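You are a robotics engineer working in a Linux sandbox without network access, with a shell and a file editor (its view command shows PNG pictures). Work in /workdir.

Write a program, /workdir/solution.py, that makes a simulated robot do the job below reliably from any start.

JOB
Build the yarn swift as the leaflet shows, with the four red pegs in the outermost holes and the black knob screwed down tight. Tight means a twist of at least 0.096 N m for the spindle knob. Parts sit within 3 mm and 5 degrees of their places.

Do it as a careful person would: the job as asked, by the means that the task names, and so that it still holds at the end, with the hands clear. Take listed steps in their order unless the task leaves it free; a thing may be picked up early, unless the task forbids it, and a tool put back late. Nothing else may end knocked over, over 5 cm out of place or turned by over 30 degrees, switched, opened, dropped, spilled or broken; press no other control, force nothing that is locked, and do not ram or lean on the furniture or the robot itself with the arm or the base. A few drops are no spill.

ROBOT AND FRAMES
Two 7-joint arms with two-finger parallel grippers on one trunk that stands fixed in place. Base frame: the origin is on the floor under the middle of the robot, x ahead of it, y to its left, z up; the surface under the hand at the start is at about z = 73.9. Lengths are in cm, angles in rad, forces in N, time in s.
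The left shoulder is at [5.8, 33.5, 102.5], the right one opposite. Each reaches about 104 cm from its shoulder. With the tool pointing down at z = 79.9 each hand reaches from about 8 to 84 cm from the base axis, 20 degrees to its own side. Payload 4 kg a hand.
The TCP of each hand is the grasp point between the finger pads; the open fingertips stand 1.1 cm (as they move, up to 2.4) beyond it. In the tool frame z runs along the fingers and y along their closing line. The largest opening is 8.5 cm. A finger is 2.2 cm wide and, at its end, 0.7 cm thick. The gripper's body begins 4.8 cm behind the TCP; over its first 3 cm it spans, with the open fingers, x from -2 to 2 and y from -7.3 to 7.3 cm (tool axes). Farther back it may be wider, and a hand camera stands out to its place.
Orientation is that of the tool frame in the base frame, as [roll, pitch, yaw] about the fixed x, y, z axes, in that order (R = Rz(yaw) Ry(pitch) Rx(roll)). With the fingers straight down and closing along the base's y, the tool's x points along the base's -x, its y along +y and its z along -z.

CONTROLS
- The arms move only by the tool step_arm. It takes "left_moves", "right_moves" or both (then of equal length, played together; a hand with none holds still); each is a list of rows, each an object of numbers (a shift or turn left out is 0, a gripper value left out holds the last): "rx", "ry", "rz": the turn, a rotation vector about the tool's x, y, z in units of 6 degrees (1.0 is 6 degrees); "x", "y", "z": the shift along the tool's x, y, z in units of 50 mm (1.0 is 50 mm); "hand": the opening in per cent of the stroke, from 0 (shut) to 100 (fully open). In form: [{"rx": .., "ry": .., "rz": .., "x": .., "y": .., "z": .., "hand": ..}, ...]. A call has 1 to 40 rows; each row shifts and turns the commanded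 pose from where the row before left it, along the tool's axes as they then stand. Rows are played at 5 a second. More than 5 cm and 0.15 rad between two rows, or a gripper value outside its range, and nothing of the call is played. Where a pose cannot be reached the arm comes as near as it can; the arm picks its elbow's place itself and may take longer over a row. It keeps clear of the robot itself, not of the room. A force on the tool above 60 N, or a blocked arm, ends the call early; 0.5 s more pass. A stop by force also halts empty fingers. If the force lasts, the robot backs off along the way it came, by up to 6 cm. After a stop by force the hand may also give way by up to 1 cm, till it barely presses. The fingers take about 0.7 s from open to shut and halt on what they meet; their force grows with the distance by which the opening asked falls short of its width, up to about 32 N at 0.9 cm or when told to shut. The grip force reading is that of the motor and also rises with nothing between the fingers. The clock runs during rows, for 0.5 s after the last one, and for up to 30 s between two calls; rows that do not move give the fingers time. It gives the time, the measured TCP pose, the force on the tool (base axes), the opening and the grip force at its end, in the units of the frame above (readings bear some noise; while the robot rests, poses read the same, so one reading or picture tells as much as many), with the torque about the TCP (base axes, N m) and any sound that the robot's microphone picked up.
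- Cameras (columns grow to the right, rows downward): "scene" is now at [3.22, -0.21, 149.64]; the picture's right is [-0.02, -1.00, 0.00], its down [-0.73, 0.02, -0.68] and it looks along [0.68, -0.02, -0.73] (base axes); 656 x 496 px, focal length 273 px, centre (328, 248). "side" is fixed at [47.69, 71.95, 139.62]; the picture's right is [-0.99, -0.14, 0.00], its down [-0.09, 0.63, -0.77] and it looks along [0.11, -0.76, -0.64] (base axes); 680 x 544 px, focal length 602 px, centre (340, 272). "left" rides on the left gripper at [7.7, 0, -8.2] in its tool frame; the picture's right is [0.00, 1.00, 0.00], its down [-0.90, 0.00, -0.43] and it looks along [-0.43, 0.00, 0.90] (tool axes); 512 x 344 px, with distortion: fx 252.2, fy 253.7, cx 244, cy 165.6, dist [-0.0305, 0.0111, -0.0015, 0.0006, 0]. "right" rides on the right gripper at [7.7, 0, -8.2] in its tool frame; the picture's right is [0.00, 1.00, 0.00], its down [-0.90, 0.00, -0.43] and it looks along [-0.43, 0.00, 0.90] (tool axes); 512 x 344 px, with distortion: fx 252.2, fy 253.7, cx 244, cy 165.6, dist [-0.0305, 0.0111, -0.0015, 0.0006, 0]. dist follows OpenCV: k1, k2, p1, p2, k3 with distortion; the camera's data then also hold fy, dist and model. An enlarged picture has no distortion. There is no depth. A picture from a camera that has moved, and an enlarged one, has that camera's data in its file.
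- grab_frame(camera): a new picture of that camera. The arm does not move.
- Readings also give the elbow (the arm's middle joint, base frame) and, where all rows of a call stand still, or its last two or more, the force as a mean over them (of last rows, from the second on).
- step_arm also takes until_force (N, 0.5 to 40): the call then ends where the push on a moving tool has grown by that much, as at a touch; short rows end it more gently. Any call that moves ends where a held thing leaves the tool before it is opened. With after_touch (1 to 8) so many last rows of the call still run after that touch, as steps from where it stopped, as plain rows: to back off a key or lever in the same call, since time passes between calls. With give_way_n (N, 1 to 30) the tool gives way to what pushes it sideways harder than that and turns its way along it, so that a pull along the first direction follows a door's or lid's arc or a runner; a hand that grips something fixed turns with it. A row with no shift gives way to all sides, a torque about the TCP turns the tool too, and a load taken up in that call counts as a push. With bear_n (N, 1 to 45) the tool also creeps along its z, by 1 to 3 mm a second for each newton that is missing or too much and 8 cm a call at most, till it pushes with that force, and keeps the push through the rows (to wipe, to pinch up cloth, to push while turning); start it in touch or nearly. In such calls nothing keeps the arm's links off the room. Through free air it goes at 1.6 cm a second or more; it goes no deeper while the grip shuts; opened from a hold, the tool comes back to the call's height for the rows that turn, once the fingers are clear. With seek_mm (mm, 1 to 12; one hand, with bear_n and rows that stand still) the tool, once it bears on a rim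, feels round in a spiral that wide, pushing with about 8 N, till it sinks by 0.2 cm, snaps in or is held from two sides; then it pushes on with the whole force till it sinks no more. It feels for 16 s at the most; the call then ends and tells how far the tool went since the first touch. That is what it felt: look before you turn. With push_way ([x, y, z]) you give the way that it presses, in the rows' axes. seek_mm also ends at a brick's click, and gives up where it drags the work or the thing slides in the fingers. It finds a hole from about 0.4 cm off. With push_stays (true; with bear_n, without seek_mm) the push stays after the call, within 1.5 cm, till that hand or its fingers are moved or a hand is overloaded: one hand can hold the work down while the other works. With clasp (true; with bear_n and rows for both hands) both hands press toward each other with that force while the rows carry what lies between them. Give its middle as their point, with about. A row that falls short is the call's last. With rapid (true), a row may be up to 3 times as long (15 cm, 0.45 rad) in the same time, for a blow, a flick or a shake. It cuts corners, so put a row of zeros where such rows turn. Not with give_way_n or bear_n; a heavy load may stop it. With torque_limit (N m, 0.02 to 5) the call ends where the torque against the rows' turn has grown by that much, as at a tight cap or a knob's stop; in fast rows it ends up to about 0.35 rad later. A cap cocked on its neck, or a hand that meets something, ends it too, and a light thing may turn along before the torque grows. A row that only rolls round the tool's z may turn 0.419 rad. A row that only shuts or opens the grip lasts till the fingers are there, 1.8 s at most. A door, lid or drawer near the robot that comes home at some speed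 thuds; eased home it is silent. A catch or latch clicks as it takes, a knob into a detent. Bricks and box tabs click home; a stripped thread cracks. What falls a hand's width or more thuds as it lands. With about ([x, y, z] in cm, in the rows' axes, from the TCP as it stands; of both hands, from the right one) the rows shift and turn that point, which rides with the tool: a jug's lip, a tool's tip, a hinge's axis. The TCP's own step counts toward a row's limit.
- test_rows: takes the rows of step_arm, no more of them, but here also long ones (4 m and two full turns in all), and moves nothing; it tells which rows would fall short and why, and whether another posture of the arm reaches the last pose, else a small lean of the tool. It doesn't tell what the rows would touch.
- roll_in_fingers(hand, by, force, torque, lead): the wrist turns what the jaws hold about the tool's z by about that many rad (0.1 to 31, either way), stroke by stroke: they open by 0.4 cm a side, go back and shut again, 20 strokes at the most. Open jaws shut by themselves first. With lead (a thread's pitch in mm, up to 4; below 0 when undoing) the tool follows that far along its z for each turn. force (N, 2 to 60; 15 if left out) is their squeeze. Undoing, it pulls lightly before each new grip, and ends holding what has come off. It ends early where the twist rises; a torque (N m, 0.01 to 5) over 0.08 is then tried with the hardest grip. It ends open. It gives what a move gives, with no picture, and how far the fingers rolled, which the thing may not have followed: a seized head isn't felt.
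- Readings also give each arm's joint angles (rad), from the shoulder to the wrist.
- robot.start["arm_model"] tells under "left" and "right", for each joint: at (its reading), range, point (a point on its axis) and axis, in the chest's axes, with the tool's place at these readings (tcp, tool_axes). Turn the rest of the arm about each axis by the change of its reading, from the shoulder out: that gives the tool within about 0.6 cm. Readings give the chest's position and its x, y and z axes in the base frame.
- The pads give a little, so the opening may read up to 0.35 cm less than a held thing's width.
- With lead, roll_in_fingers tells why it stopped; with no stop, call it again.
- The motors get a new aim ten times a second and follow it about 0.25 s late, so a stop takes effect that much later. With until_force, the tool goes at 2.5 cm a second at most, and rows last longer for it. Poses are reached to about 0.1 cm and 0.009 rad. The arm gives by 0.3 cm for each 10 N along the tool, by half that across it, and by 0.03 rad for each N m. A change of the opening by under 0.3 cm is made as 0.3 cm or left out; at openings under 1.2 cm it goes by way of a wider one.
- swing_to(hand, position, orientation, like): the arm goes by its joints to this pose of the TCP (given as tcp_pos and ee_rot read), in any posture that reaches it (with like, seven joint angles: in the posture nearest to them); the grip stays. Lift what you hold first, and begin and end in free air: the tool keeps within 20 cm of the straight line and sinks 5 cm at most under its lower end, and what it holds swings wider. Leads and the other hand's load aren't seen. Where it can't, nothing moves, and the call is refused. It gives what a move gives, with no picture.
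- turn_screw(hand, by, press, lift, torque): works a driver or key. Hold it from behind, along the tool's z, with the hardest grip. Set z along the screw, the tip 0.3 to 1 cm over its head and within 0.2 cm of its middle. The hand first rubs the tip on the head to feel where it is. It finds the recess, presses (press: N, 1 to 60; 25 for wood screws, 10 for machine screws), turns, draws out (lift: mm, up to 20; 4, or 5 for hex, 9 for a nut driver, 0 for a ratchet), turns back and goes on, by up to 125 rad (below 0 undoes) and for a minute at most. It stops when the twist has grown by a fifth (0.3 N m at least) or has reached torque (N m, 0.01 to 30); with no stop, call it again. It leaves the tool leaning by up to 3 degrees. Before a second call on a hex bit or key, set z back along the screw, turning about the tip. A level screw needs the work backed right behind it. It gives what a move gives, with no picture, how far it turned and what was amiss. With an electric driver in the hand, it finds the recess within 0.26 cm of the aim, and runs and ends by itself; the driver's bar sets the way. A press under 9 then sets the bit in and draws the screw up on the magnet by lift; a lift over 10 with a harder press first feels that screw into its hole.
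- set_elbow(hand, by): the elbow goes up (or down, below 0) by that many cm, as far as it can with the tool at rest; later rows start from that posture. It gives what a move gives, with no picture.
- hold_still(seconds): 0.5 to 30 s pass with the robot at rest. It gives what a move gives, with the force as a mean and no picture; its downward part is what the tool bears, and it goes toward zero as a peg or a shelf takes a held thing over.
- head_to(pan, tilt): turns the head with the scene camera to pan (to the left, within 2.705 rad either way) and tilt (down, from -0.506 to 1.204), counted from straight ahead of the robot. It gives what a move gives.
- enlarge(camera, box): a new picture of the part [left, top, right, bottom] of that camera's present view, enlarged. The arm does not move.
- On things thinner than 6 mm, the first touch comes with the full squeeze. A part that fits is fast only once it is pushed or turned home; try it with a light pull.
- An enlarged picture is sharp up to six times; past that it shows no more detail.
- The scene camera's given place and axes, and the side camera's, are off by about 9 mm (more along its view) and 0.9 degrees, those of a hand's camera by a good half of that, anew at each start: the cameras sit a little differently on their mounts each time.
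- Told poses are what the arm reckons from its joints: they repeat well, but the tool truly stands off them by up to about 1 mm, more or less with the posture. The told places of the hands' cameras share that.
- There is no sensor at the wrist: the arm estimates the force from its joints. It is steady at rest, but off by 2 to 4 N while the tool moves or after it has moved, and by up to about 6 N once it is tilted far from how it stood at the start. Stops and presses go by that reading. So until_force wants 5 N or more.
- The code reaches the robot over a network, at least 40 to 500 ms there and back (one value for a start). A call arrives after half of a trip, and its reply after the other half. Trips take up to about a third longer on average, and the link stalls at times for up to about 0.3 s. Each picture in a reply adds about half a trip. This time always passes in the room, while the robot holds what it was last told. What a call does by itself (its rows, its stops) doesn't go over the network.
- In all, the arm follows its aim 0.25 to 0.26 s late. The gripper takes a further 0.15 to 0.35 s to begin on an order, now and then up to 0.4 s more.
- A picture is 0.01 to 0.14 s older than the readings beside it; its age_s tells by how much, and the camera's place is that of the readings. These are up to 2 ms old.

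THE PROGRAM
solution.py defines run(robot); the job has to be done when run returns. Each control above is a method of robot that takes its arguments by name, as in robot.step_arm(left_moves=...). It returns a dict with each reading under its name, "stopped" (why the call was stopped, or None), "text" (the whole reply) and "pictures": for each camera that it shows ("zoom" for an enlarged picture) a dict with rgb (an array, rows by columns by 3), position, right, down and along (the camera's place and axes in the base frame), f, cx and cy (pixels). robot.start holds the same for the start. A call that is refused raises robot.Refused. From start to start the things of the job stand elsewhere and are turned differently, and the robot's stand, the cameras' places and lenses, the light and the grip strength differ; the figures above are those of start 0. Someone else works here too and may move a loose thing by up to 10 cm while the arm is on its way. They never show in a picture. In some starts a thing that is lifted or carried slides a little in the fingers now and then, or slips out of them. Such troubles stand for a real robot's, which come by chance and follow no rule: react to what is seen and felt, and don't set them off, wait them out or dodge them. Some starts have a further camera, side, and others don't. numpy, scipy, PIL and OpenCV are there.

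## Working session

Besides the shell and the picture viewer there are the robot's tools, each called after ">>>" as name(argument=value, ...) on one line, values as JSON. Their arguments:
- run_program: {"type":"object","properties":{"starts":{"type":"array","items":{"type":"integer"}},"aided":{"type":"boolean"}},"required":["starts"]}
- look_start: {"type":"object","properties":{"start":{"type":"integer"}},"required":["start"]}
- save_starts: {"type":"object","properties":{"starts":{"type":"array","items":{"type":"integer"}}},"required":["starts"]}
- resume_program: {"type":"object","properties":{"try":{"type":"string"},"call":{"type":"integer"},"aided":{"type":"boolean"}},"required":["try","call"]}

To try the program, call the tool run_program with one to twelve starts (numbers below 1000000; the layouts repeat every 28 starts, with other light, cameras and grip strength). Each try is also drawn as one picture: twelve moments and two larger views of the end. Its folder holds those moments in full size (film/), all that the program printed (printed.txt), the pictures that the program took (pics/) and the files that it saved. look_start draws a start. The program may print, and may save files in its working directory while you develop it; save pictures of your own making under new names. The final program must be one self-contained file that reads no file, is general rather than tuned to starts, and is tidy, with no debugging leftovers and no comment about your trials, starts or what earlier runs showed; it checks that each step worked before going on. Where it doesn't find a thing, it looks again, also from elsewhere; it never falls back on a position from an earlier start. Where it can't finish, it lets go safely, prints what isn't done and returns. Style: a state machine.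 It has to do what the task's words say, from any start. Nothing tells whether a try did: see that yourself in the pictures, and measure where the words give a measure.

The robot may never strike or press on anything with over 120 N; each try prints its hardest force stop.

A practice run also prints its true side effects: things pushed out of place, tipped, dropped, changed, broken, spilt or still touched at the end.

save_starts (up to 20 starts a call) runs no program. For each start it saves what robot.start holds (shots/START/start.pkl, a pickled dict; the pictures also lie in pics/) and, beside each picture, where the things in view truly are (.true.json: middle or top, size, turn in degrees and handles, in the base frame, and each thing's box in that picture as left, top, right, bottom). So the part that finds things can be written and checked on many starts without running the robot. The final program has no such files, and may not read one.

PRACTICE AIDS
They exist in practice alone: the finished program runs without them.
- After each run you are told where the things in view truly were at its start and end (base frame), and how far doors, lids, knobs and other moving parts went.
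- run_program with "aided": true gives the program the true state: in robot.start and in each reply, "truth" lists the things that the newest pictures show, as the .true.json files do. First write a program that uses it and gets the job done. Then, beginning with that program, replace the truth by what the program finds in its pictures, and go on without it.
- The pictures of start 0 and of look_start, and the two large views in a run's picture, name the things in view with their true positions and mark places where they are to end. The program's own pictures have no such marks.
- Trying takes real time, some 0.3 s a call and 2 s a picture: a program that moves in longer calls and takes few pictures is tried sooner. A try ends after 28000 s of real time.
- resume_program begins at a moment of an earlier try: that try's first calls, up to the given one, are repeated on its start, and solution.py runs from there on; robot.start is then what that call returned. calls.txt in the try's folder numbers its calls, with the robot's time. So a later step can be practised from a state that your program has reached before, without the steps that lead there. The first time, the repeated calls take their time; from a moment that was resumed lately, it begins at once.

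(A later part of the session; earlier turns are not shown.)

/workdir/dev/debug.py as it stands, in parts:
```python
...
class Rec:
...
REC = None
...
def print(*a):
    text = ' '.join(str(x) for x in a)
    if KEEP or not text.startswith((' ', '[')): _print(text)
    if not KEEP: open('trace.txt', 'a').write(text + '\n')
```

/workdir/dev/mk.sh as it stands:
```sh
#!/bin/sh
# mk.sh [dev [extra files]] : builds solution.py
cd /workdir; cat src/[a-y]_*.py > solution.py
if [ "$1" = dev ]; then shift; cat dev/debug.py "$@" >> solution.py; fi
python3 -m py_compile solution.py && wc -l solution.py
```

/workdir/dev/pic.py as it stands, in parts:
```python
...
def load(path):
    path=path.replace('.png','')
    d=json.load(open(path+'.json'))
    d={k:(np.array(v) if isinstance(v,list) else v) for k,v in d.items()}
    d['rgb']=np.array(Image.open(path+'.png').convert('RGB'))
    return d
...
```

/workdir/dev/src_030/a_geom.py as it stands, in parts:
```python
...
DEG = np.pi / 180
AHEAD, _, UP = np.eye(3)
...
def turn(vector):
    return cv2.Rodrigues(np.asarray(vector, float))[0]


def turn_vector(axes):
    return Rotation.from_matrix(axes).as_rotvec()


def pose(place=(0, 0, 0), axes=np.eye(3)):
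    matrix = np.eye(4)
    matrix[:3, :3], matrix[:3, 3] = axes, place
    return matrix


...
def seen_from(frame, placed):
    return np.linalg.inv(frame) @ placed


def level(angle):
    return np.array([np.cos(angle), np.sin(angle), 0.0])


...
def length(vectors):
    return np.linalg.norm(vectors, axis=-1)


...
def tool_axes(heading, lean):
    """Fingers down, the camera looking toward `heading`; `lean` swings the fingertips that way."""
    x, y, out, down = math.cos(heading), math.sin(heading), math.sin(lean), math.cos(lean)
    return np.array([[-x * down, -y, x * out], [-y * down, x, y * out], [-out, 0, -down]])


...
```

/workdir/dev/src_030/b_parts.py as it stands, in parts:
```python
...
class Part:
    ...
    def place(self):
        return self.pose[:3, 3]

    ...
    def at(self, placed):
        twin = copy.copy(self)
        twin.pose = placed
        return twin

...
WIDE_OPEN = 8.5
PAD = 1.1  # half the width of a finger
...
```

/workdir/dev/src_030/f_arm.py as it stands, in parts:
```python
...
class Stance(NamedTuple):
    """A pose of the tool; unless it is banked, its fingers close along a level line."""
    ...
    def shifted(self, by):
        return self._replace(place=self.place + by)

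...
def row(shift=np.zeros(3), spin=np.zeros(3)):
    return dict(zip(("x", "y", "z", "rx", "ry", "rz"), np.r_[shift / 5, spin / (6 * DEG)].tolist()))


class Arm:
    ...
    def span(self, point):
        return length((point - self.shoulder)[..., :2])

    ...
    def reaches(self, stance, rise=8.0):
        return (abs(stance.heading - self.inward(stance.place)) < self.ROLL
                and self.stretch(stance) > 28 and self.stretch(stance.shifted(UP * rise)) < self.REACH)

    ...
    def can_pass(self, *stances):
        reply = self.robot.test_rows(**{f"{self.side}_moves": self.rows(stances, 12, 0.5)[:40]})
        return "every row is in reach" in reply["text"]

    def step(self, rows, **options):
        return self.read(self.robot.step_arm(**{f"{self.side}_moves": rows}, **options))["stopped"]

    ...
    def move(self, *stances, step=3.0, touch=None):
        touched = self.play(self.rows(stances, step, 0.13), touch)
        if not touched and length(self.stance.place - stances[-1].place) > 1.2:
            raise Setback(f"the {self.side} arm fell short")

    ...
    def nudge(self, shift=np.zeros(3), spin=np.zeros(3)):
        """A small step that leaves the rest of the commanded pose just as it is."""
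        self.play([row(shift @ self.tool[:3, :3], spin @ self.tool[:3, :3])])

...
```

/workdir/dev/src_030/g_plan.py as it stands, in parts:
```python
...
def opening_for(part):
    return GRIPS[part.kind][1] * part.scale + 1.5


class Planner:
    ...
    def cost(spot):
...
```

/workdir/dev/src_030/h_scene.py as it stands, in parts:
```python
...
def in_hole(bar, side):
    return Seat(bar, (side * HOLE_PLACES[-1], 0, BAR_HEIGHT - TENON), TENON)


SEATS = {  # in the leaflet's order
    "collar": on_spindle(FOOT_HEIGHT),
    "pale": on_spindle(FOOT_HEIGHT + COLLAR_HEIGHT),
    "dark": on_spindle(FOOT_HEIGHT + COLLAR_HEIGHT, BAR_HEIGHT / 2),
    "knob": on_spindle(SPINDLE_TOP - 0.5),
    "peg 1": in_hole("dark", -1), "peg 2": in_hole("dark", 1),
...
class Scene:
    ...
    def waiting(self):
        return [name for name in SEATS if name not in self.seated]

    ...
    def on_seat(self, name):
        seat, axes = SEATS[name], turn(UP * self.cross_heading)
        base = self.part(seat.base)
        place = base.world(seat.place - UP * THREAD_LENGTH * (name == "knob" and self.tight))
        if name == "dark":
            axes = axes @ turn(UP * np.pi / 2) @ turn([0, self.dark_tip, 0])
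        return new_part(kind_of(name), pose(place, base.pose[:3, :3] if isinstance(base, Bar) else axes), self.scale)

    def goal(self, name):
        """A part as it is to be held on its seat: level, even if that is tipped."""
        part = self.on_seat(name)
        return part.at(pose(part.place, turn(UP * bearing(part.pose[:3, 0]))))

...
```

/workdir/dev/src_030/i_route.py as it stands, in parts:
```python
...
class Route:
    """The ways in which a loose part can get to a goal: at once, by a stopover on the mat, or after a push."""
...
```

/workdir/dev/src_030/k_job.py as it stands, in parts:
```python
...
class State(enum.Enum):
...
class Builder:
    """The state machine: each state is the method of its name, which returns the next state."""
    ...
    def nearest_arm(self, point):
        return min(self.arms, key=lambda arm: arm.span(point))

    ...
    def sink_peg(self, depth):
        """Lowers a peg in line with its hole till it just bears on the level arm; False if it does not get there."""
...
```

```bash
cd /workdir && cat dev/th.py dev/debug.py dev/x_release.py; ls runs | wc -l; du -sh runs; ls runs/025_* | head -30; df -h . | tail -1
```

```text
"""th.py RUNS: moments at which standing pegs were thrown"""
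import sys,pickle,glob,numpy as np,re
for d in [d for a in sys.argv[1:] for d in sorted(glob.glob(f'/workdir/runs/{a}'))]:
    tr=open(d+'/trace.txt').read().split('\n'); last=None; n=-1
    for f in sorted(glob.glob(d+'/log*.pkl')):
        for name,kw,q in pickle.load(open(f,'rb')):
            n+=1; T=q.get('truth',[]); P=[t for t in T if 'peg' in t['name']]; F=[t for t in T if 'pale' in t['name']]
            if name!='step_arm' or not F: continue
            up=[np.array(t['centre']) for t in P if t['tilt']<6 and abs(t['centre'][2]-F[0]['centre'][2]-3.9)<0.9 and abs(np.hypot(*(np.subtract(t['centre'],F[0]['centre'])[:2]))-19.1)<1]
            down=sum(t['tilt']>20 for t in P)
            if last and len(up)<last[1] and down>last[2]:
                side='left' if 'left_moves' in kw else 'right'
                print(d.split('/')[-1],n,'seated',last[1],'->',len(up),'since',last[0],'hand' if 'hand' in kw[side+'_moves'][0] else 'move',q[side+'_width'])
                L=[l for l in tr if (m:=re.match(r' *\[(\d+)\]',l)) and int(m[1])<=n]
                print('\n'.join(l[:130] for l in L[-4:]))
            last=(n,len(up),down)


# ================================================================ DEV ONLY
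import pickle, time, sys
np.set_printoptions(precision=2, suppress=True, linewidth=200)
class Rec:
    def __init__(s, robot):
        s.r, s.start, s.Refused, s.log, s.truth, s.t = robot, robot.start, robot.Refused, [], robot.start.get('truth', []), 0
        s.keep('start', {}, robot.start)
    def keep(s, name, kw, reply):
        q = dict(reply)
        q['pictures'] = {} if KEEP or name not in ('start', 'enlarge') else {k: {**{a: b for a, b in p.items() if a != 'rgb'}, 'png': cv2.imencode('.png', p['rgb'])[1]} for k, p in reply.get('pictures', {}).items()}
        s.log.append((name, kw, q))
    def __getattr__(s, name):
        def call(**kw):
            try: reply = getattr(s.r, name)(**kw)
            except s.Refused as x:
                s.log.append((name, kw, {'refused': str(x), 'text': ''})); raise
            s.keep(name, kw, reply); s.t = reply.get('time_s', s.t)
            if reply.get('pictures'): s.truth = reply.get('truth', [])
            n = len(s.log) - 1
            if name == 'test_rows':
                if 'every row' not in reply['text']: print(f'   [{n}] test_rows:', reply['text'][:130].replace('\n', ' / '))
            elif reply.get('stopped') or 'heard' in reply.get('text', '') or name in ('roll_in_fingers', 'swing_to'):
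                side = 'left' if 'left_moves' in kw or kw.get('hand') == 'left' else 'right'
                print(f'   [{n}] {name} t={s.t}', (reply.get('stopped') or '')[:90], [l for l in reply['text'].split('\n') if l.startswith(('heard', 'fingers rolled'))], reply.get(side + '_tcp_pos'), reply.get(side + '_wrist_force'), reply.get(side + '_width'))
            return reply
        return call
REC = None
FITS = []
LASTQ = []
_fit = fit
_vi, _fi = View.__init__, Fingers.__init__
def _v(s, p, c): _vi(s, p, c); s.n = len(REC.log) - 1
def _f(s, t, o): _fi(s, t, o); s.args = (t, float(o))
View.__init__, Fingers.__init__ = _v, _f
def fit(part, views, shift, tilt=(0, 0, 0), axes=np.eye(3), about=None, hidden_by=(), tries=3):
    args = (shift, tilt, axes, about, hidden_by, tries)
    r = _fit(part, views, *args)
    who = sys._getframe(1).f_code.co_name
    k = 1
    while who in ('settle', '<genexpr>', 'likeliest', 'settle_bar'): k += 1; who = sys._getframe(k).f_code.co_name
    ts = [t for t in REC.truth if part.kind in t['name']]
    out, e = '', 0
    if ts:
        t = min(ts, key=lambda t: length(r.middle - t['centre'])); e = length(r.middle - t["centre"])
        out = f'err {r.middle - t["centre"]} tilt {np.degrees(np.arccos(min(1, r.axis[2]))):.1f}/{t["tilt"]}'
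        if isinstance(r, Bar): out += f' dyaw {np.degrees(nearest(r.heading - t["yaw"] * DEG, 0, np.pi)):.1f}'
    P = lambda p: (p.kind, p.pose.copy(), p.scale) if isinstance(p, Part) else ('fingers', *p.args)
    FITS.append(dict(n=len(REC.log) - 1, who=who, part=P(part), res=P(r), q=r.quality, shift=shift, tilt=tilt, axes=axes, about=about, hid=[P(h) for h in hidden_by], tries=tries, truth=REC.truth,
                     views=[(v.n, v.told.copy(), v.camera.name, v.camera.error.copy(), [P(h) for h in v.hidden_by]) for v in views]))
    LASTQ.append(r.quality)
    quiet = (who in ('candidates', 'fit_whole_bar') and r.quality < (0.85 if isinstance(r, Bar) and who == 'candidates' else 0.55)) or (who in ('confirm', 'follow', 'calibrate_arm', 'fit_whole_bar') and r.quality > 0.75 and (e < 0.6 or who != 'confirm'))
    if not quiet:
        print(f'   [{len(REC.log) - 1}] #{len(FITS) - 1} {who} {views[0].camera.name[0]} {part.kind} q{r.quality:.2f} moved {r.middle - part.middle} {out}')
    return r
KEEP = False
STATES = []
def traced(cls, name):
    f = getattr(cls, name)
    def g(self, *a):
        if name.upper() in State.__members__:
            print(f'[{len(REC.log) - 1}] t={REC.t} {name.upper()} {self.name} {self.arm.side}' + (f' spot {self.spot.place} axis {self.spot.axis}' if self.spot else ''))
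            if self.calibrated and name not in ('insert', 'seat') and not KEEP:
                STATES.append((len(REC.log) - 1, name, plain(dict(scene=self.scene, name=self.name, spot=self.spot, arm=self.arms.index(self.arm), head=self.head.error, arms=[(a.camera.error, a.load, a.mount) for a in self.arms]))))
        r = f(self, *a)
        if name == 'best_grasp': print(f'   grasp {r[0].side} {r[1].place} h{np.degrees(r[1].heading - r[0].inward(r[1].place)):.0f} l{np.degrees(r[1].lean):.0f}')
        if name == 'best_placing': print(f'   placing {r.place} h{np.degrees(r.heading - self.arm.inward(r.place)):.0f} l{np.degrees(r.lean):.0f}')
        if name == 'post_watcher': d = r.mouth - r.camera.told[:3, 3]; print(f'   watcher {length(d):.0f} cm, {np.degrees(nearest(bearing(d) - self.arm.stance.heading - np.pi / 2, 0, np.pi)):.0f} deg')
        if name == 'follow':
            h = self.arm.stance.heading
            print(f'   [{len(REC.log) - 1}] #{len(FITS) - 1} way {(self.aside + UP * self.entered) @ turn(UP * h)} tcpz {self.arm.tool[2, 3]:.2f} pressed {self.pressed:.2f} tip {np.degrees(self.arm.held.axis @ turn(UP * h))[:2].round(1)} q{np.array(LASTQ[-1 - isinstance(self.base, Bar):])}')
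        if name == 'calibrate_arm': print(f'   => q{r.quality:.2f} scale {r.scale:.3f} err {a[0].camera.error[:3, 3]} {np.degrees(turn_vector(a[0].camera.error[:3, :3]))}', [(round(t['size'][0] / 42, 3), r.middle - t['centre']) for t in REC.truth if r.kind in t['name']])
        if name == 'height_of': print(f'   => height over seat {r:.2f}')
        return r
    setattr(cls, name, g)
def plain(x):
    if isinstance(x, Part): return ('#part', x.kind, x.pose.tolist(), float(x.scale))
    if isinstance(x, (Scene, Tray)): return ('#obj', type(x).__name__, plain(x.__dict__))
    if isinstance(x, np.ndarray): return ('#arr', x.tolist())
    if isinstance(x, np.generic): return x.item()
    if isinstance(x, dict): return {k: plain(v) for k, v in x.items()}
    return [plain(v) for v in x] if isinstance(x, (list, tuple)) else x
def unplain(x):
    if isinstance(x, tuple):
        if x[0] == '#part': return (Block if x[1] == 'block' else new_part)(x[1], np.array(x[2]), x[3]) if x[1] != 'stand' else None
        if x[0] == '#arr': return np.array(x[1])
        o = object.__new__(globals()[x[1]])
        if x[1] == 'Scene': o.__init__(None)
        o.__dict__.update(unplain(x[2])); return o
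    if isinstance(x, dict): return {k: unplain(v) for k, v in x.items()}
    return [unplain(v) for v in x] if isinstance(x, list) else x
for _n in [s.name.lower() for s in State if s.name != 'END'] + ['best_grasp', 'best_placing', 'post_watcher', 'calibrate_arm']: traced(Builder, _n)
traced(Watcher, 'follow'); traced(Watcher, 'height_of')
RESUME = None
def run(robot):
    global REC, B
    if RESUME:
        robot.start.setdefault('pictures', {}).update({k: {**p, 'rgb': np.zeros(p['shape'], np.uint8)} for k, p in RESUME[2].items()})
    REC = Rec(robot)
    try:
        B = Builder(REC)
        if RESUME:
            d = unplain(RESUME[1]); B.scene, B.name, B.spot, B.arm, B.head.error, B.calibrated = d['scene'], d['name'], d['spot'], B.arms[d['arm']], d['head'], True
            for a, (a.camera.error, a.load, a.mount) in zip(B.arms, d['arms']): a.read(robot.start)
            B.head.look()
            B.calibrate = lambda: State[RESUME[0].upper()]
        if 'prelude' in globals(): prelude(B)
        B.run()
    except Exception:
        import traceback; print(traceback.format_exc())
    finally:
        if not KEEP:
            pickle.dump(STATES, open('states.pkl', 'wb')); pickle.dump(FITS, open('fits.pkl', 'wb'))
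            for i in range(0, len(REC.log), 150): pickle.dump(REC.log[i:i + 150], open(f'log{i // 150:02d}.pkl', 'wb'))
_print = print
def print(*a):
    text = ' '.join(str(x) for x in a)
    if KEEP or not text.startswith((' ', '[')): _print(text)
    if not KEEP: open('trace.txt', 'a').write(text + '\n')

# ---- experiment: regrip / release cycles
SEATS.update({"peg 1": in_hole("pale", -1), "peg 2": in_hole("pale", 1), "peg 3": in_hole("dark", -1), "peg 4": in_hole("dark", 1)})
_seat = Builder.seat
CYC = []
BUDGET = 1500
def _pegs(): return [t for t in REC.truth if 'red swift peg' in t['name']]
def _near(p):
    P = _pegs(); return min(P, key=lambda t: length(p - t['centre'])) if P else None
def _bars(): return [(t['yaw'], t['tilt']) for k in ('pale', 'dark') for t in REC.truth if k + ' swift' in t['name']]
def seat(self):
    nxt = _seat(self)
    if not self.name.startswith('peg'): return nxt
    arm = self.arm; peg = self.scene.loose[self.name]; rng = np.random.default_rng(int(abs(peg.place[0] * 1e5)))
    mid = peg.middle
    def check():
        arm.camera.look(); t = _near(mid)
        return t if t and t['tilt'] < 10 and length(mid - t['centre']) < 2.5 else None
    t = check()
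    wide = 100 * (opening_for(peg) - 0.4) / WIDE_OPEN
    T0 = arm.tool; A = T0[:3, :3]; bottom = peg.place; now = [T0]
    def rows(*Ts):
        out = []
        for T in Ts:
            c = seen_from(now[0], T); now[0] = T; out += [row(c[:3, 3], turn_vector(c[:3, :3])), row()]
        return out
    radial = (mid - self.scene.loose['foot'].place) * (1, 1, 0); radial /= length(radial)
    # upright the hand first
    fix = turn(np.cross(peg.axis, UP)); T0 = pose(bottom - fix @ bottom, fix) @ T0
    c0 = np.array(t['centre']) if t else 0
    n = 0
    while t and n < 45 and len(REC.log) < BUDGET and not any(b[1] >= 1 for b in _bars()):
        n += 1
        d = (np.array(t['centre']) - c0) * (1, 1, 0)
        if length(d) > 0.25: T0 = pose(d) @ T0; bottom = bottom + d; c0 = c0 + d; mid = mid + d
        tilt, way = rng.choice([0, 0, 1, 1.5]), rng.integers(4)
        dz, off, style = rng.choice([0.2, 0.1, 0, 0, -0.1]), rng.choice([0, 0, 0.1, -0.1]), rng.choice(['A', 'B'])
        arm.step(rows(T0) + [row(), {'hand': 0}]); t0 = check(); G = arm.tool; b0 = _bars(); w = float(arm.opening)
        if not t0: print('CYC thrown at grip'); t = None; break
        R = turn(level(arm.stance.heading + way * np.pi / 2) * tilt * DEG)
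        T1 = pose(bottom - R @ bottom + off * radial + UP * dz, R) @ T0
        arm.step(rows(pose(UP * 0.2) @ T0, pose(UP * (0.2 - dz)) @ T1, T1) + [row(), row()]); t1 = check(); b1 = _bars()
        F = REC.log[-2][2][arm.side + '_wrist_force']
        M = arm.tool @ np.linalg.inv(G); mv = carried(M, bottom) - bottom; H = turn(UP * arm.stance.heading)
        if style == 'A': arm.step([{'hand': wide}])
        else: arm.step([{'hand': 100 * o / WIDE_OPEN} for o in (w - 0.55, w - 0.2, w + 0.15, w + 0.5)] + [{'hand': wide}])
        t = check(); b2 = _bars()
        rec = dict(name=self.name, call=len(REC.log), style=str(style), tilt=float(tilt), way=int(way), dz=float(dz), off=float(off), mv=(mv @ H).round(3).tolist(), rad=round(float(mv @ radial), 3),
                   rot=np.degrees(turn_vector(M[:3, :3]) @ H).round(2).tolist(), radial=round(float(radial @ H[:, 1]), 2), F=F, w=w, bars=(b0, b1, b2), thrown=not t, up=len(self.scene.seated) - 4,
                   dyaw=None if not (t and t1) else float(nearest(t['yaw'] - t1['yaw'], 0, 180)), ptilt=t and t['tilt'])
        CYC.append(rec); print(' CYC', rec)
    pickle.dump(CYC, open('cyc.pkl', 'wb'))
    print(self.name, n, 'ok' if t else 'THROWN')
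    if len(REC.log) > BUDGET - 150: return State.END
    return nxt
Builder.seat = seat
_choose = Builder.choose
Builder.choose = lambda self: State.END if len(REC.log) > BUDGET - 100 else _choose(self)
Builder.push = lambda self: State.END
112
15G	runs
runs/025_start1:
calls.txt
cyc.pkl
film
film.png
fits.pkl
log00.pkl
log01.pkl
log02.pkl
log03.pkl
log04.pkl
log05.pkl
log06.pkl
log07.pkl
log08.pkl
log09.pkl
printed.txt
solution.py
states.pkl
trace.txt

runs/025_start11:
calls.txt
cyc.pkl
film
film.png
fits.pkl
log00.pkl
log01.pkl
log02.pkl
/dev/vda        252G   17G   65G  21% /
```

```bash
cd /workdir && cat > dev/th2.py <<'E'
"""th2.py RUNS: what moved in each throw"""
import sys,pickle,glob,numpy as np,re
np.set_printoptions(precision=1,suppress=True,linewidth=200)
out=[]
for d in [d for a in sys.argv[1:] for d in sorted(glob.glob(f'/workdir/runs/{a}'))]:
    L=[]
    for f in sorted(glob.glob(d+'/log*.pkl')):
        for name,kw,q in pickle.load(open(f,'rb')):
            q.pop('pictures',None); L.append((name,kw,q))
    last=None
    for n,(name,kw,q) in enumerate(L):
        T=q.get('truth',[]); P=[t for t in T if 'peg' in t['name']]; F=[t for t in T if 'pale' in t['name']]
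        if name!='step_arm' or not F: continue
        up=[np.array(t['centre']) for t in P if t['tilt']<6 and abs(t['centre'][2]-F[0]['centre'][2]-3.9)<0.9 and abs(np.hypot(*(np.subtract(t['centre'],F[0]['centre'])[:2]))-19.1)<1]
        down=sum(t['tilt']>20 for t in P)
        if last and len(up)<last[1] and (down>last[2] or len(P)<last[3]):
            out.append((d.split('/')[-1],last[0],n,L[last[0]:n+6]))
        last=(n,len(up),down,len(P))
pickle.dump(out,open('/workdir/dev/throws.pkl','wb')); print(len(out))
E
python3 dev/th2.py '02[1-7]_*' '030_*'; python3 - <<'E'
import pickle
o=pickle.load(open('/workdir/dev/throws.pkl','rb'))
d,a,n,L=[x for x in o if x[0].startswith('025')][1]
print(d,a,n)
print(L[n-a][2]['text'])
for t in L[n-a][2]['truth']: print(t)
E
```

```text
44
025_start1 1000 1002
time_s: 1517.7
left_tcp_pos: [80.12, 8.05, 84.5]
left_ee_rot: [-3.138, -0.353, 0.176]
left_wrist_force: [1.9, -0.8, 0.3]
left_mean force: [1.95, -0.8, 0.44]
left_wrist_torque: [-0.09, 0.22, 0.09]
left_width: 2.77
left_finger_force: 0.0
left_joint angles: [0.33, 1.161, -0.265, 0.623, 0.49, 1.11, -0.742]
left_elbow: [42.6, 21.11, 119.41]
right_tcp_pos: [75.83, -16.99, 88.17]
right_ee_rot: [3.14, 0.433, -1.745]
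right_wrist_force: [0.4, -0.6, 2.2]
right_mean force: [0.5, -0.68, 2.15]
right_wrist_torque: [-0.1, 0.13, -0.14]
right_width: 8.51
right_finger_force: 0.1
right_joint angles: [0.124, 1.073, 0.258, 0.71, -0.674, 1.344, -1.604]
right_elbow: [42.79, -29.0, 122.39]
left joints allow a turn about the tool's z of: [3.84, -2.443]
chest position: [-0.01, -0.0, 102.5]
chest axes: [[1.0, 0.0, 0.0], [0.0, 1.0, 0.0], [0.0, 0.0, 1.0]]
head pan, tilt: [0.0, 0.85]
{'name': 'swift foot', 'centre': [61.8, 2.7, 78.8], 'size': [14.5, 14.5, 7.1], 'yaw': -97.0, 'tilt': 0, 'foot_top_z': [75.2, 82.3]}
{'name': 'bearing collar', 'centre': [61.8, 2.7, 78.3], 'size': [3.3, 3.1, 1.5], 'yaw': 35.0, 'tilt': 0, 'foot_top_z': [77.5, 79.1]}
{'name': 'pale swift arm', 'centre': [61.8, 2.6, 80.0], 'size': [42.4, 3.1, 1.7], 'yaw': -164.0, 'tilt': 0, 'foot_top_z': [79.1, 80.8]}
{'name': 'dark swift arm', 'centre': [61.8, 2.6, 79.9], 'size': [42.4, 3.1, 1.7], 'yaw': -74.0, 'tilt': 0, 'foot_top_z': [79.0, 80.8]}
{'name': 'red swift peg', 'centre': [90.2, 6.7, 75.6], 'size': [1.8, 1.8, 8.7], 'yaw': -125.0, 'tilt': 90, 'foot_top_z': [74.4, 76.7]}
{'name': 'red swift peg', 'centre': [75.6, 22.3, 79.8], 'size': [1.8, 1.8, 8.7], 'yaw': -98.0, 'tilt': 0, 'foot_top_z': [75.4, 84.1]}
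{'name': 'red swift peg', 'centre': [91.4, 28.6, 75.6], 'size': [1.8, 1.8, 8.7], 'yaw': -81.0, 'tilt': 90, 'foot_top_z': [74.4, 76.7]}
{'name': 'red swift peg', 'centre': [74.8, 16.6, 79.8], 'size': [1.8, 1.8, 8.7], 'yaw': -98.0, 'tilt': 0, 'foot_top_z': [75.4, 84.1]}
{'name': 'spindle knob', 'centre': [61.8, 2.7, 82.4], 'size': [3.2, 3.2, 2.9], 'yaw': -127.0, 'tilt': 0, 'foot_top_z': [81.0, 83.9]}
{'name': 'green project tray', 'centre': [61.4, -10.8, 75.7], 'size': [82.9, 31.8, 2.0], 'yaw': -98.0, 'tilt': 0, 'foot_top_z': [74.7, 76.7]}
{'name': 'swift leaflet', 'centre': [100.9, -8.4, 87.6], 'size': [41.0, 18.8, 25.9], 'yaw': -110.0, 'tilt': 0, 'foot_top_z': [74.7, 100.5]}
{'name': 'small yellow t-shirt', 'centre': [114.6, 27.7, 77.8], 'corners': [[108.8, 38.4, 75.0], [105.2, 34.0, 75.0], [117.9, 15.4, 75.5], [123.9, 22.1, 74.8]], 'top_z': 85.8, 'own_corners': [[106.7, 28.2, 74.8], [113.9, 28.1, 74.8], [118.3, 17.3, 74.8], [110.1, 36.0, 74.8]], 'lies_open': 0.21, 'neck': [122.6, 24.4, 75.2]}
```

```bash
cd /workdir && cat > dev/th3.py <<'E'
import pickle,numpy as np
np.set_printoptions(precision=1,suppress=True,linewidth=250)
o=pickle.load(open('/workdir/dev/throws.pkl','rb'))
def get(T,k): return next((t for t in T if k in t['name']),None)
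w=lambda a:(a+180)%360-180
for d,a,n,L in o:
    A=L[0][2]['truth']; B=L[n-a][2]['truth']
    C=[x[2]['truth'] for x in L if x[2].get('truth') and x[0]=='step_arm'][-1]
    s=f'{d[:3]}_{d[9:]:3s}{n:5d} '
    for k in ('foot','tray'):
        p,q=get(A,k),get(B,k)
        s+= f"{k} {np.linalg.norm(np.subtract(q['centre'],p['centre'])):.1f}/{w(q['yaw']-p['yaw']):+.0f} " if p and q else '? '
    for k in ('collar','pale'):
        p,q=get(A,k),get(B,k); s+=f"{k[0]}{w(q['yaw']-p['yaw']):+4.0f} " if p and q else '? '
    hub=np.array(get(A,'pale')['centre']); yaw=get(A,'pale')['yaw']
    kw=L[n-a][1]; side='left' if 'left_moves' in kw else 'right'; tcp=np.array(L[0][2][side+'_tcp_pos'])
    s+=('H' if any('hand' in r for r in kw[side+'_moves']) else 'M')+f" w{L[0][2][side+'_width']:.1f}>{L[n-a][2][side+'_width']:.1f} "
    PA=[t for t in A if 'peg' in t['name']]; PB=[t for t in B if 'peg' in t['name']]
    for i,p in enumerate(PA):
        v=np.array(p['centre'])-hub
        if abs(np.hypot(*v[:2])-19.1)<1 and v[2]>2.5:
            bar='P' if abs(np.cos(np.arctan2(v[1],v[0])-np.radians(yaw)))>.7 else 'D'
            me='*' if np.linalg.norm((p['centre']-tcp)[:2])<2.5 else ' '
            if len(PA)==len(PB): s+=f" {bar}{me}{np.linalg.norm(np.subtract(PB[i]['centre'],p['centre'])[:2]):4.0f}"
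            else: s+=f" {bar}{me}   ?"
    s+=' '+' '.join(l[:70] for l in L[n-a][2]['text'].split('\n') if l.startswith('heard'))+' '+str(L[n-a][2].get('stopped') or '')[:40]
    print(s)
E
python3 dev/th3.py
```

```text
021_0    748 foot 0.1/+0 tray 0.0/+0 c  +2 p  -5 H w1.6>2.7  P    6 D*   2 P    5 D    6 heard: thud 
021_9    966 foot 0.0/+0 tray 0.0/+0 c  -1 p  +0 M w1.6>1.6  P    2 D   19 P   16 D*   0 heard: thud, thud 
023_0    633 foot 0.0/+0 tray 0.0/+0 c  -9 p  -1 H w1.6>2.7  P    5 P   28 D*   1 heard: thud 
023_12   578 foot 0.1/+0 tray 0.0/+0 c  -1 p  -4 H w1.6>2.7  P   12 P*   7  
025_1    909 foot 0.0/+0 tray 0.0/+0 c  +0 p  +0 H w1.6>2.8  P*  14  
025_1   1002 foot 0.0/+0 tray 0.0/+0 c  +0 p  +0 H w1.7>2.8  P*  10  
025_1   1432 foot 0.0/+0 tray 0.0/+0 c  +0 p  -1 H w1.7>2.7  P*   5  
025_11   812 foot 0.0/+0 tray 0.0/+0 c  +0 p  -1 H w1.6>2.6  P*   3  
025_11   969 foot 0.0/+0 tray 0.0/+0 c  +0 p  +1 H w1.6>2.6  P*   5  
025_30  1099 foot 0.0/+0 tray 0.0/+0 c  +0 p  +2 H w1.6>2.8  P    8 P*   1 heard: thud 
025_30  1249 foot 0.0/+0 tray 0.0/+0 c  +1 p  +6 H w1.7>2.7  P*  10  
025_32   541 foot 0.0/+0 tray 0.0/+0 c  +1 p  +3 H w1.6>2.7  P*   2  
025_32  1414 foot 0.1/+0 tray 0.0/+0 c  -1 p  +5 H w1.6>2.7  P   13 P*   3  
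025_33   866 foot 0.0/+0 tray 0.0/+0 c  -2 p -18 H w1.7>2.8  P   10 P*  10  
025_34   553 foot 0.0/+0 tray 0.0/+0 c  +0 p  +1 H w1.6>2.8  P*  14 heard: thud 
025_34   854 foot 0.0/+0 tray 0.0/+0 c  +0 p  +0 H w1.6>2.7  P*  10 heard: thud 
025_34  1105 foot 0.1/+0 tray 0.0/+0 c  +0 p  -2 H w1.6>2.8  P*   5  
025_34  1282 foot 0.0/+0 tray 0.0/+0 c  +0 p  +1 M w2.7>2.7  P*   2  
025_38   549 foot 0.0/+0 tray 0.0/+0 c  +0 p  +0 H w1.6>2.7  P*   6  
025_38   895 foot 0.0/+0 tray 0.0/+0 c  +1 p  +6 M w2.6>2.6  P*  17 heard: thud 
025_38  1140 foot 0.0/+0 tray 0.0/+0 c  +0 p  +0 H w1.6>2.6  P*   4  
025_43   488 foot 0.0/+0 tray 0.0/+0 c  +0 p  +1 H w1.6>2.5  P*   5  
025_43   701 foot 0.0/+0 tray 0.0/+0 c  +1 p  +2 H w1.6>2.7  P*   1  
025_43   796 foot 0.0/+0 tray 0.0/+0 c  +1 p  +3 H w1.6>2.7  P*  14 heard: thud 
025_44   572 foot 0.0/+0 tray 0.0/+0 c  -3 p  -5 H w1.7>2.7  P*  15 heard: thud 
025_44   680 foot 0.0/+0 tray 0.0/+0 c  +1 p  +2 H w1.7>2.6  P*   4  
025_44  1258 foot 0.3/+0 tray 0.0/+0 c -11 p  -4 H w1.7>2.8  P   45 P*  14 heard: thud, thud 
025_44  1458 foot 0.0/+0 tray 0.0/+0 c  +0 p  +0 H w1.6>2.8  P*   9  
025_46   577 foot 0.0/+0 tray 0.0/+0 c  +1 p -11 M w2.7>2.7  P*   5 heard: thud 
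025_46   804 foot 0.0/+0 tray 0.0/+0 c  -1 p  -2 H w1.6>2.7  P*  13 heard: thud 
025_46  1149 foot 0.0/+0 tray 0.0/+0 c  +2 p +12 M w1.5>1.5  P    7  
025_47   610 foot 0.0/+0 tray 0.0/+0 c  -1 p  +0 H w1.7>2.8  P*   7  
025_47  1274 foot 0.1/+0 tray 0.0/+0 c  +0 p  +0 H w2.8>0.0  P   71 heard: thud 
025_8    790 foot 0.0/+0 tray 0.0/+0 c  +0 p  +0 H w1.6>2.6  P*   6  
025_8   1396 foot 0.0/+0 tray 0.0/+0 c  -2 p  -2 H w1.6>2.6  P*   1 P   13  
025_8   1404 foot 0.0/+0 tray 0.0/+0 c  +7 p +20 M w2.7>2.7  P   15  
026_30  1699 foot 0.0/+0 tray 0.0/+0 c  +0 p  -1 M w1.7>1.6  D*   0 D   29 heard: thud 
026_30  1869 foot 9.6/-24 tray 0.2/+0 c +22 p+101 M w1.6>1.5  D  285 D  308 heard: thud, thud, thud, thud 
027_18   444 foot 0.0/+0 tray 0.0/+0 c  +0 p  +1 H w1.6>2.7  D*   7  
030_32  1024 foot 0.0/+0 tray 0.0/+0 c  +0 p  -1 H w3.1>1.6  D   16 D*   0 P    8 heard: thud 
030_33   646 foot 0.0/+0 tray 0.0/+0 c  +0 p  -5 M w1.6>0.0  D   23 D    7 heard: thud stopped in row 3 (left hand): the held t
030_44   878 foot 0.0/+0 tray 0.0/+0 c  -1 p  +0 H w1.7>2.8  D*  13  
030_44  3298 foot 0.0/+0 tray 0.0/+0 c  +2 p +45 M w0.0>0.0  P   20 P    5 D   15 heard: thud, thud 
030_45   614 foot 0.0/+0 tray 0.0/+0 c  +0 p  +2 H w1.6>2.5  D   41 D   11  
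```

```bash
cd /workdir && cat > dev/cy2.py <<'E'
import pickle,glob,numpy as np,collections
R=[]
for d in sorted(glob.glob('/workdir/runs/025_*')):
    try: C=pickle.load(open(d+'/cyc.pkl','rb'))
    except: continue
    L=[]
    for f in sorted(glob.glob(d+'/log*.pkl')):
        for name,kw,q in pickle.load(open(f,'rb')):
            q.pop('pictures',None); L.append((name,kw,q))
    for c in C:
        name,kw,q=L[c['call']-2]; side='left' if 'left_moves' in kw else 'right'
        c['lean']=np.degrees(q[side+'_ee_rot'][1]); c['run']=d[-7:]; c['side']=side
        c['T']=[L[c['call']-k][2].get('truth') for k in (3,2,1)]; c['tcp']=q[side+'_tcp_pos']; c['rot3']=q[side+'_ee_rot']
        R.append(c)
pickle.dump(R,open('/workdir/dev/cy2.pkl','wb'))
E
python3 dev/cy2.py; python3 - <<'E'
import pickle,numpy as np,collections
R=pickle.load(open('/workdir/dev/cy2.pkl','rb'))
for dz in (-0.1,0,0.1,0.2):
    print(dz,sorted(collections.Counter(min(int(abs(c['dyaw'])),20) for c in R if c['dz']==dz and c['dyaw'] is not None).items()))
for k,g in sorted(collections.Counter((round(c['lean']/7)*7,c['thrown']) for c in R).items()): print(k,g)
for k in sorted({(c['run'],c['name']) for c in R}):
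    S=[c for c in R if (c['run'],c['name'])==k]
    print(k,len(S),sum(c['thrown'] for c in S),'lean',round(np.mean([c['lean'] for c in S])),'radial',S[0]['radial'])
print(collections.Counter(abs(c['bars'][2][0][0]-c['bars'][1][0][0]) for c in R if not c['thrown'] and c['bars'][2] and c['bars'][1]))
E
```

```text
-0.1 [(0, 120), (1, 14), (2, 1), (5, 1), (6, 1), (7, 1), (10, 1), (11, 1), (20, 2)]
0 [(0, 257), (1, 27), (2, 2), (3, 2), (4, 1), (5, 1), (6, 1), (17, 1), (18, 1), (20, 3)]
0.1 [(0, 120), (1, 26), (2, 2), (4, 1), (15, 1), (20, 3)]
0.2 [(0, 68), (1, 51), (2, 4), (3, 1), (5, 1), (6, 1), (7, 3), (9, 2), (11, 1), (13, 1), (20, 2)]
(-63, False) 3
(-56, False) 8
(-56, True) 1
(-49, False) 2
(-35, False) 19
(-35, True) 2
(-28, False) 52
(-28, True) 8
(-21, False) 186
(-21, True) 9
(-14, False) 456
(-14, True) 17
('_start1', 'peg 2') 58 4 lean -23 radial -0.24
('_start8', 'peg 1') 79 2 lean -19 radial 0.98
('_start8', 'peg 2') 6 1 lean -14 radial -0.81
('start11', 'peg 1') 39 3 lean -28 radial 1.0
('start30', 'peg 1') 26 1 lean -15 radial -0.5
('start30', 'peg 2') 52 0 lean -22 radial -0.75
('start32', 'peg 1') 47 1 lean -13 radial 0.92
('start32', 'peg 2') 52 2 lean -15 radial -0.98
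('start33', 'peg 1') 45 0 lean -15 radial 0.52
('start33', 'peg 2') 1 1 lean -14 radial -0.99
('start34', 'peg 1') 101 5 lean -15 radial 0.5
('start38', 'peg 1') 8 1 lean -22 radial 0.47
('start38', 'peg 2') 31 3 lean -15 radial -0.97
('start43', 'peg 1') 11 4 lean -28 radial 0.53
('start44', 'peg 1') 79 2 lean -24 radial 0.41
('start44', 'peg 2') 25 2 lean -15 radial -0.94
('start46', 'peg 1') 45 3 lean -28 radial 0.51
('start47', 'peg 1') 52 1 lean -14 radial 0.88
('start47', 'peg 2') 6 1 lean -26 radial -0.99
Counter({0.0: 692, 1.0: 16, 2.0: 12, 3.0: 4, 5.0: 1, 4.0: 1})
```

```bash
cd /workdir && python3 - <<'E'
import pickle,numpy as np,collections
R=pickle.load(open('/workdir/dev/cy2.pkl','rb'))
for c in R:
    dbar=abs(c['bars'][2][0][0]-c['bars'][1][0][0]) if c['bars'][2] and c['bars'][1] else 0
    c['dbar']=dbar
    c['kick']=c['thrown'] or abs(c['dyaw'] or 0)>=4 or dbar>=2
def tab(key):
    g=collections.defaultdict(list)
    for c in R: g[key(c)].append(c)
    for k in sorted(g): print('  ',k,len(g[k]),'kick',sum(c['kick'] for c in g[k]),'thrown',sum(c['thrown'] for c in g[k]))
print('lean');tab(lambda c:round(c['lean']/7)*7)
print('dz,tilt');tab(lambda c:(c['dz'],c['tilt']>0))
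print('off');tab(lambda c:(c['off']))
print('w');tab(lambda c:(round(c['w'],1)))
for c in R:
    if c['kick'] and (c['up']>0 or not c['thrown']):
        A,B=[[t for t in T if 'red swift peg' in t['name']] for T in (c['T'][0],c['T'][1])]
        print(c['run'],c['call'],c['name'],'up',c['up'],'dz',c['dz'],'tilt',c['tilt'],'lean',round(c['lean']),'thrown',c['thrown'],'dyaw',c['dyaw'],'dbar',c['dbar'],'ptilt',c['ptilt'],[t['tilt'] for t in B])
E
```

```text
lean
   -63 3 kick 0 thrown 0
   -56 9 kick 1 thrown 1
   -49 2 kick 2 thrown 0
   -35 21 kick 5 thrown 2
   -28 60 kick 9 thrown 8
   -21 195 kick 21 thrown 9
   -14 473 kick 34 thrown 17
dz,tilt
   (-0.1, False) 66 kick 2 thrown 1
   (-0.1, True) 82 kick 12 thrown 5
   (0.0, False) 154 kick 4 thrown 2
   (0.0, True) 149 kick 11 thrown 5
   (0.1, False) 81 kick 8 thrown 4
   (0.1, True) 82 kick 9 thrown 6
   (0.2, False) 72 kick 7 thrown 2
   (0.2, True) 77 kick 19 thrown 12
off
   -0.1 196 kick 23 thrown 8
   0.0 397 kick 30 thrown 19
   0.1 170 kick 19 thrown 10
w
   0.0 2 kick 2 thrown 0
   1.6 440 kick 43 thrown 27
   1.7 321 kick 27 thrown 10
_start1 845 peg 2 up 0 dz -0.1 tilt 1.0 lean -24 thrown False dyaw -7.0 dbar 0.0 ptilt 0 [0, 0, 0, 0]
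_start1 851 peg 2 up 0 dz -0.1 tilt 1.0 lean -23 thrown False dyaw 5.0 dbar 0.0 ptilt 0 [0, 0, 0, 0]
_start1 881 peg 2 up 0 dz 0.1 tilt 1.5 lean -24 thrown False dyaw -36.0 dbar 2.0 ptilt 0 [0, 0, 0, 0]
_start1 1256 peg 2 up 0 dz 0.2 tilt 0.0 lean -22 thrown False dyaw 33.0 dbar 3.0 ptilt 4 [90, 4, 90, 0]
_start1 1386 peg 2 up 0 dz 0.2 tilt 1.0 lean -22 thrown False dyaw -9.0 dbar 0.0 ptilt 0 [90, 90, 90, 0]
_start1 1404 peg 2 up 0 dz 0.2 tilt 1.0 lean -22 thrown False dyaw 7.0 dbar 0.0 ptilt 0 [90, 90, 90, 0]
start11 1208 peg 1 up 0 dz 0.0 tilt 0.0 lean -34 thrown False dyaw -18.0 dbar 0.0 ptilt 2 [90, 3, 90, 0]
start11 1214 peg 1 up 0 dz 0.2 tilt 0.0 lean -34 thrown False dyaw 11.0 dbar 2.0 ptilt 0 [90, 0, 90, 0]
start30 790 peg 2 up 0 dz 0.0 tilt 0.0 lean -21 thrown False dyaw -39.0 dbar 1.0 ptilt 0 [0, 0, 0, 0]
start30 964 peg 2 up 0 dz 0.1 tilt 1.5 lean -20 thrown False dyaw -25.0 dbar 0.0 ptilt 0 [0, 0, 0, 0]
start30 994 peg 2 up 0 dz 0.2 tilt 1.0 lean -23 thrown False dyaw 7.0 dbar 1.0 ptilt 0 [0, 0, 0, 0]
start30 1101 peg 1 up 1 dz 0.2 tilt 0.0 lean -15 thrown False dyaw 6.0 dbar 2.0 ptilt 0 [90, 0, 0, 0]
start30 1251 peg 1 up 1 dz 0.0 tilt 1.0 lean -16 thrown True dyaw None dbar 6.0 ptilt None [90, 0, 81, 0]
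start30 1417 peg 2 up 0 dz -0.1 tilt 1.0 lean -22 thrown False dyaw 43.0 dbar 5.0 ptilt 7 [90, 7, 90, 0]
start32 1134 peg 1 up 1 dz -0.1 tilt 1.0 lean -13 thrown False dyaw -21.0 dbar 2.0 ptilt 1 [94, 1, 90, 0]
start32 1416 peg 2 up 1 dz 0.1 tilt 1.5 lean -17 thrown True dyaw None dbar 5.0 ptilt None [94, 90, 90, 134]
start33 539 peg 1 up 0 dz 0.0 tilt 1.5 lean -17 thrown False dyaw -5.0 dbar 1.0 ptilt 0 [0, 0, 0, 0]
start33 563 peg 1 up 0 dz 0.0 tilt 1.5 lean -14 thrown False dyaw 4.0 dbar 2.0 ptilt 0 [0, 0, 0, 0]
start33 623 peg 1 up 0 dz 0.1 tilt 0.0 lean -15 thrown False dyaw -15.0 dbar 2.0 ptilt 1 [1, 0, 0, 0]
start33 665 peg 1 up 0 dz 0.1 tilt 0.0 lean -15 thrown False dyaw -22.0 dbar 0.0 ptilt 0 [0, 0, 0, 0]
start33 719 peg 1 up 0 dz -0.1 tilt 1.0 lean -14 thrown False dyaw 0.0 dbar 3.0 ptilt 1 [1, 0, 0, 0]
start33 868 peg 2 up 1 dz 0.1 tilt 1.5 lean -14 thrown True dyaw None dbar 25.0 ptilt None [55, 0, 76, 0]
start34 483 peg 1 up 0 dz 0.2 tilt 1.0 lean -15 thrown False dyaw 1.0 dbar 2.0 ptilt 0 [0, 0, 0, 0]
start34 1053 peg 1 up 0 dz 0.1 tilt 0.0 lean -15 thrown False dyaw 2.0 dbar 3.0 ptilt 0 [90, 1, 90, 0]
start38 533 peg 1 up 0 dz 0.2 tilt 0.0 lean -22 thrown False dyaw -36.0 dbar 0.0 ptilt 3 [0, 0, 0, 0]
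start38 539 peg 1 up 0 dz 0.0 tilt 1.5 lean -24 thrown False dyaw -17.0 dbar 1.0 ptilt 0 [0, 0, 0, 0]
start44 843 peg 1 up 0 dz 0.1 tilt 0.0 lean -15 thrown False dyaw 2.0 dbar 2.0 ptilt 0 [90, 0, 90, 0]
start44 1041 peg 1 up 0 dz 0.0 tilt 1.0 lean -14 thrown False dyaw -31.0 dbar 2.0 ptilt 0 [90, 0, 90, 0]
start44 1260 peg 2 up 1 dz 0.0 tilt 1.5 lean -14 thrown True dyaw None dbar 4.0 ptilt None [90, 90, 90, 90]
start46 577 peg 1 up 0 dz -0.1 tilt 1.5 lean -36 thrown False dyaw 11.0 dbar 3.0 ptilt 5 [5, 0, 0, 0]
start46 923 peg 1 up 0 dz 0.2 tilt 1.5 lean -29 thrown False dyaw 9.0 dbar 2.0 ptilt 2 [90, 90, 90, 2]
start47 498 peg 1 up 0 dz -0.1 tilt 1.5 lean -16 thrown False dyaw 10.0 dbar 4.0 ptilt 4 [0, 4, 0, 0]
start47 733 peg 1 up 0 dz 0.2 tilt 1.5 lean -15 thrown False dyaw -13.0 dbar 2.0 ptilt 2 [0, 90, 0, 4]
start47 883 peg 1 up 0 dz -0.1 tilt 0.0 lean -14 thrown False dyaw 6.0 dbar 0.0 ptilt 4 [0, 90, 0, 2]
start47 1080 peg 2 up 0 dz 0.1 tilt 1.5 lean -14 thrown False dyaw -4.0 dbar 0.0 ptilt 0 [0, 90, 0, 90]
start47 1268 peg 2 up 0 dz 0.0 tilt 1.0 lean -49 thrown False dyaw 6.0 dbar 0.0 ptilt 0 [0, 90, 0, 90]
start47 1274 peg 2 up 0 dz 0.2 tilt 0.0 lean -49 thrown False dyaw 5.0 dbar 0.0 ptilt 0 [0, 90, 0, 90]
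_start8 1123 peg 1 up 0 dz 0.0 tilt 1.0 lean -15 thrown False dyaw -38.0 dbar 0.0 ptilt 0 [90, 0, 90, 0]
_start8 1398 peg 2 up 1 dz 0.2 tilt 1.5 lean -14 thrown False dyaw -7.0 dbar 2.0 ptilt 0 [90, 1, 90, 90]
_start8 1404 peg 2 up 1 dz 0.1 tilt 0.0 lean -14 thrown True dyaw None dbar 16.0 ptilt None [90, 2, 90, 90]
```

```bash
cd /workdir && cat > dev/x_kick.py <<'E'

# ---- experiment: cheap release cycles with the peg captive under the palm
SEATS.update({"peg 1": in_hole("pale", -1), "peg 2": in_hole("pale", 1), "peg 3": in_hole("dark", -1), "peg 4": in_hole("dark", 1)})
BUDGET = 1350
CYC, LOST = [], []
_seat, _confirm, _choose = Builder.seat, Builder.confirm, Builder.choose
def _near(p):
    P = [t for t in REC.truth if 'red swift peg' in t['name']]
    return min(P, key=lambda t: length(p - t['centre'])) if P else None
def _bars(): return [(t['yaw'], t['tilt']) for k in ('pale', 'dark') for t in REC.truth if k + ' swift' in t['name']]
def pair(self):
    scene, loose = self.scene, self.scene.loose
    good = [n for n in scene.waiting() if loose[n].upright]
    arm = self.nearest_arm(loose[good[0]].place)
    self.name = min(("peg 1", "peg 2"), key=lambda name: arm.span(scene.on_seat(name).place))
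    peg = min(good, key=lambda name: Route(self.arms, scene, name, self.goal()).cost())
    loose[self.name], loose[peg] = loose[peg], loose[self.name]
def confirm(self, name):
    if not (name in self.scene.loose and self.scene.loose[name].place[0] > 150): _confirm(self, name)
def seat(self):
    if not self.name.startswith('peg'): return _seat(self)
    arm, scene = self.arm, self.scene
    if not self.sink_peg(SEATS[self.name].depth * scene.scale): return State.LINE_UP
    peg = arm.held; arm.load = None; top = self.watcher.level + self.watcher.bias[2]
    pct = lambda o: {'hand': 100 * o / WIDE_OPEN}
    wide = pct(opening_for(peg) - 0.8)
    arm.step([wide])
    rng = np.random.default_rng(int(abs(peg.place[0] * 1e5))); mid = peg.middle
    def check():
        t = _near(mid)
        return t if t and t['tilt'] < 10 and length((mid - t['centre'])[:2]) < 2.5 and abs(mid[2] - t['centre'][2]) < 1.0 else None
    def exact():
        p = LASTPIC[0][arm.side]
        return pose(p['position'], Rotation.from_matrix(np.c_[p['right'], p['down'], p['along']]).as_matrix()) @ np.linalg.inv(arm.mount)
    t = check(); n = 0
    if t:
        c0 = np.array(t['centre']); h = arm.stance.heading
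        for lean in np.linspace(0, arm.stance.lean, 5):
            A = tool_axes(h, lean); tips = max(7.33 * scene.scale - 7.19 + 0.3, 0.3 + PAD * abs(np.sin(lean)))
            S = Stance(np.r_[peg.place[:2], top + tips] - A[:, 2] * 2.39 + level(h) * np.sin(lean) * 1.5, h, lean)
            if arm.reaches(S, 1) and arm.can_pass(S): break
        arm.move(S.shifted(UP * 0.8), step=0.3); arm.move(S, step=0.15); t = check()
        print('captive lean', round(np.degrees(lean)), 'dz', t and round(t['centre'][2] - c0[2], 1), _bars())
    while t and len(REC.log) < BUDGET:
        n += 1
        d = (np.array(t['centre']) - c0) * (1, 1, 0)
        if length(d) > 0.17: arm.nudge(d); c0 = c0 + d; mid = mid + d; t = check()
        if not t: break
        G = exact(); A = G[:3, :3]; b0 = _bars()
        tilt, way = rng.choice([0, 0, 0.55, 0.55, 1.0, 1.0]), rng.integers(4)
        dz = rng.choice([0.1, 0, 0, 0, -0.1, -0.1, -0.2]); gap = rng.choice([9, 9, 9, -0.03, 0.02, 0.06, 0.1, 0.2])
        spin = level(way * np.pi / 2) * tilt * DEG; shift = (UP * dz) @ A
        arm.step([{'hand': 0}, row(), row(shift, spin), row()]); t1 = check(); b1 = _bars(); w = float(arm.opening); T1 = exact()
        F = REC.log[-1][2][arm.side + '_wrist_force']
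        arm.step(([pct(w + gap)] + [row()] * 5) * int(gap < 5) + [wide] + [row()] * 3 + [row(-shift, -spin), row()])
        t2 = check() if t1 else None; M = seen_from(G, T1)
        radial = (mid - scene.loose['foot'].place) * (1, 1, 0); radial /= length(radial)
        CYC.append(dict(call=len(REC.log), tilt=float(tilt), way=int(way), dz=float(dz), gap=float(gap), mv=M[:3, 3].round(3).tolist(), rot=np.degrees(turn_vector(M[:3, :3])).round(2).tolist(),
                        bank=round(float(np.degrees(T1[2, 1])), 2), radial=(radial @ A).round(2).tolist(), F=F, w=w, bars=(b0, b1, _bars()), pegs=[x and (x['yaw'], x['tilt'], x['centre']) for x in (t, t1, t2)], lean=float(lean), scale=float(scene.scale)))
        t = t2
        if n % 50 == 0: pickle.dump(CYC, open('cyc.pkl', 'wb'))
    pickle.dump(CYC, open('cyc.pkl', 'wb'))
    print(n, 'ok' if t else 'THROWN')
    arm.move(arm.stance.shifted(UP * 11), step=1.0)
    LOST.append(1)
    scene.loose[self.name] = peg.at(pose((200, 20 * len(LOST), 75), turn([0, np.pi / 2, 0])))
    return State.END if len(LOST) == 4 or len(REC.log) > BUDGET - 150 else State.SURVEY
LASTPIC = [None]
_keep = Rec.keep
def keep(s, name, kw, reply):
    if name == 'step_arm': LASTPIC[0] = reply['pictures']
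    _keep(s, name, kw, reply)
Rec.keep = keep
Builder.seat, Builder.confirm, Builder.pair_peg_and_hole = seat, confirm, pair
Builder.choose = lambda self: State.END if len(REC.log) > BUDGET - 100 else _choose(self)
Builder.push = lambda self: State.END
MOST_SETBACKS = 6
E
cat dev/res.py; ls runs/030_start1*/pics | head -20; grep -n "peg" runs/030_start34/trace.txt | grep -E "CHOOSE|FETCH|SEAT|LINE" | head; ls -d runs/030*
```

```text
"""res.py RUN CALL [state]: writes dev/_resume.py, to be appended by mk.sh dev dev/_resume.py"""
import sys,pickle,cv2,numpy as np
d=f'/workdir/runs/{sys.argv[1]}'; n=int(sys.argv[2])
S=[s for s in pickle.load(open(d+'/states.pkl','rb')) if s[0]==n and s[1] in (sys.argv[3:] or [s[1]])][0]
P={k:{**{a:np.asarray(p[a]).tolist() for a in('position','right','down','along','f','cx','cy')},'shape':cv2.imdecode(p['png'],1).shape} for k,p in pickle.load(open(d+'/log00.pkl','rb'))[0][2]['pictures'].items() if k!='zoom'}
open('/workdir/dev/_resume.py','w').write(f'RESUME = {(S[1],S[2],P)!r}\n'); print(S[:2])
runs/030_start29
runs/030_start31
runs/030_start32
runs/030_start33
runs/030_start35
runs/030_start36
runs/030_start39
runs/030_start41
runs/030_start42
runs/030_start43
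runs/030_start44
runs/030_start45ls: cannot access 'runs/030_start1*/pics': No such file or directory
grep: runs/030_start34/trace.txt: No such file or directory
```

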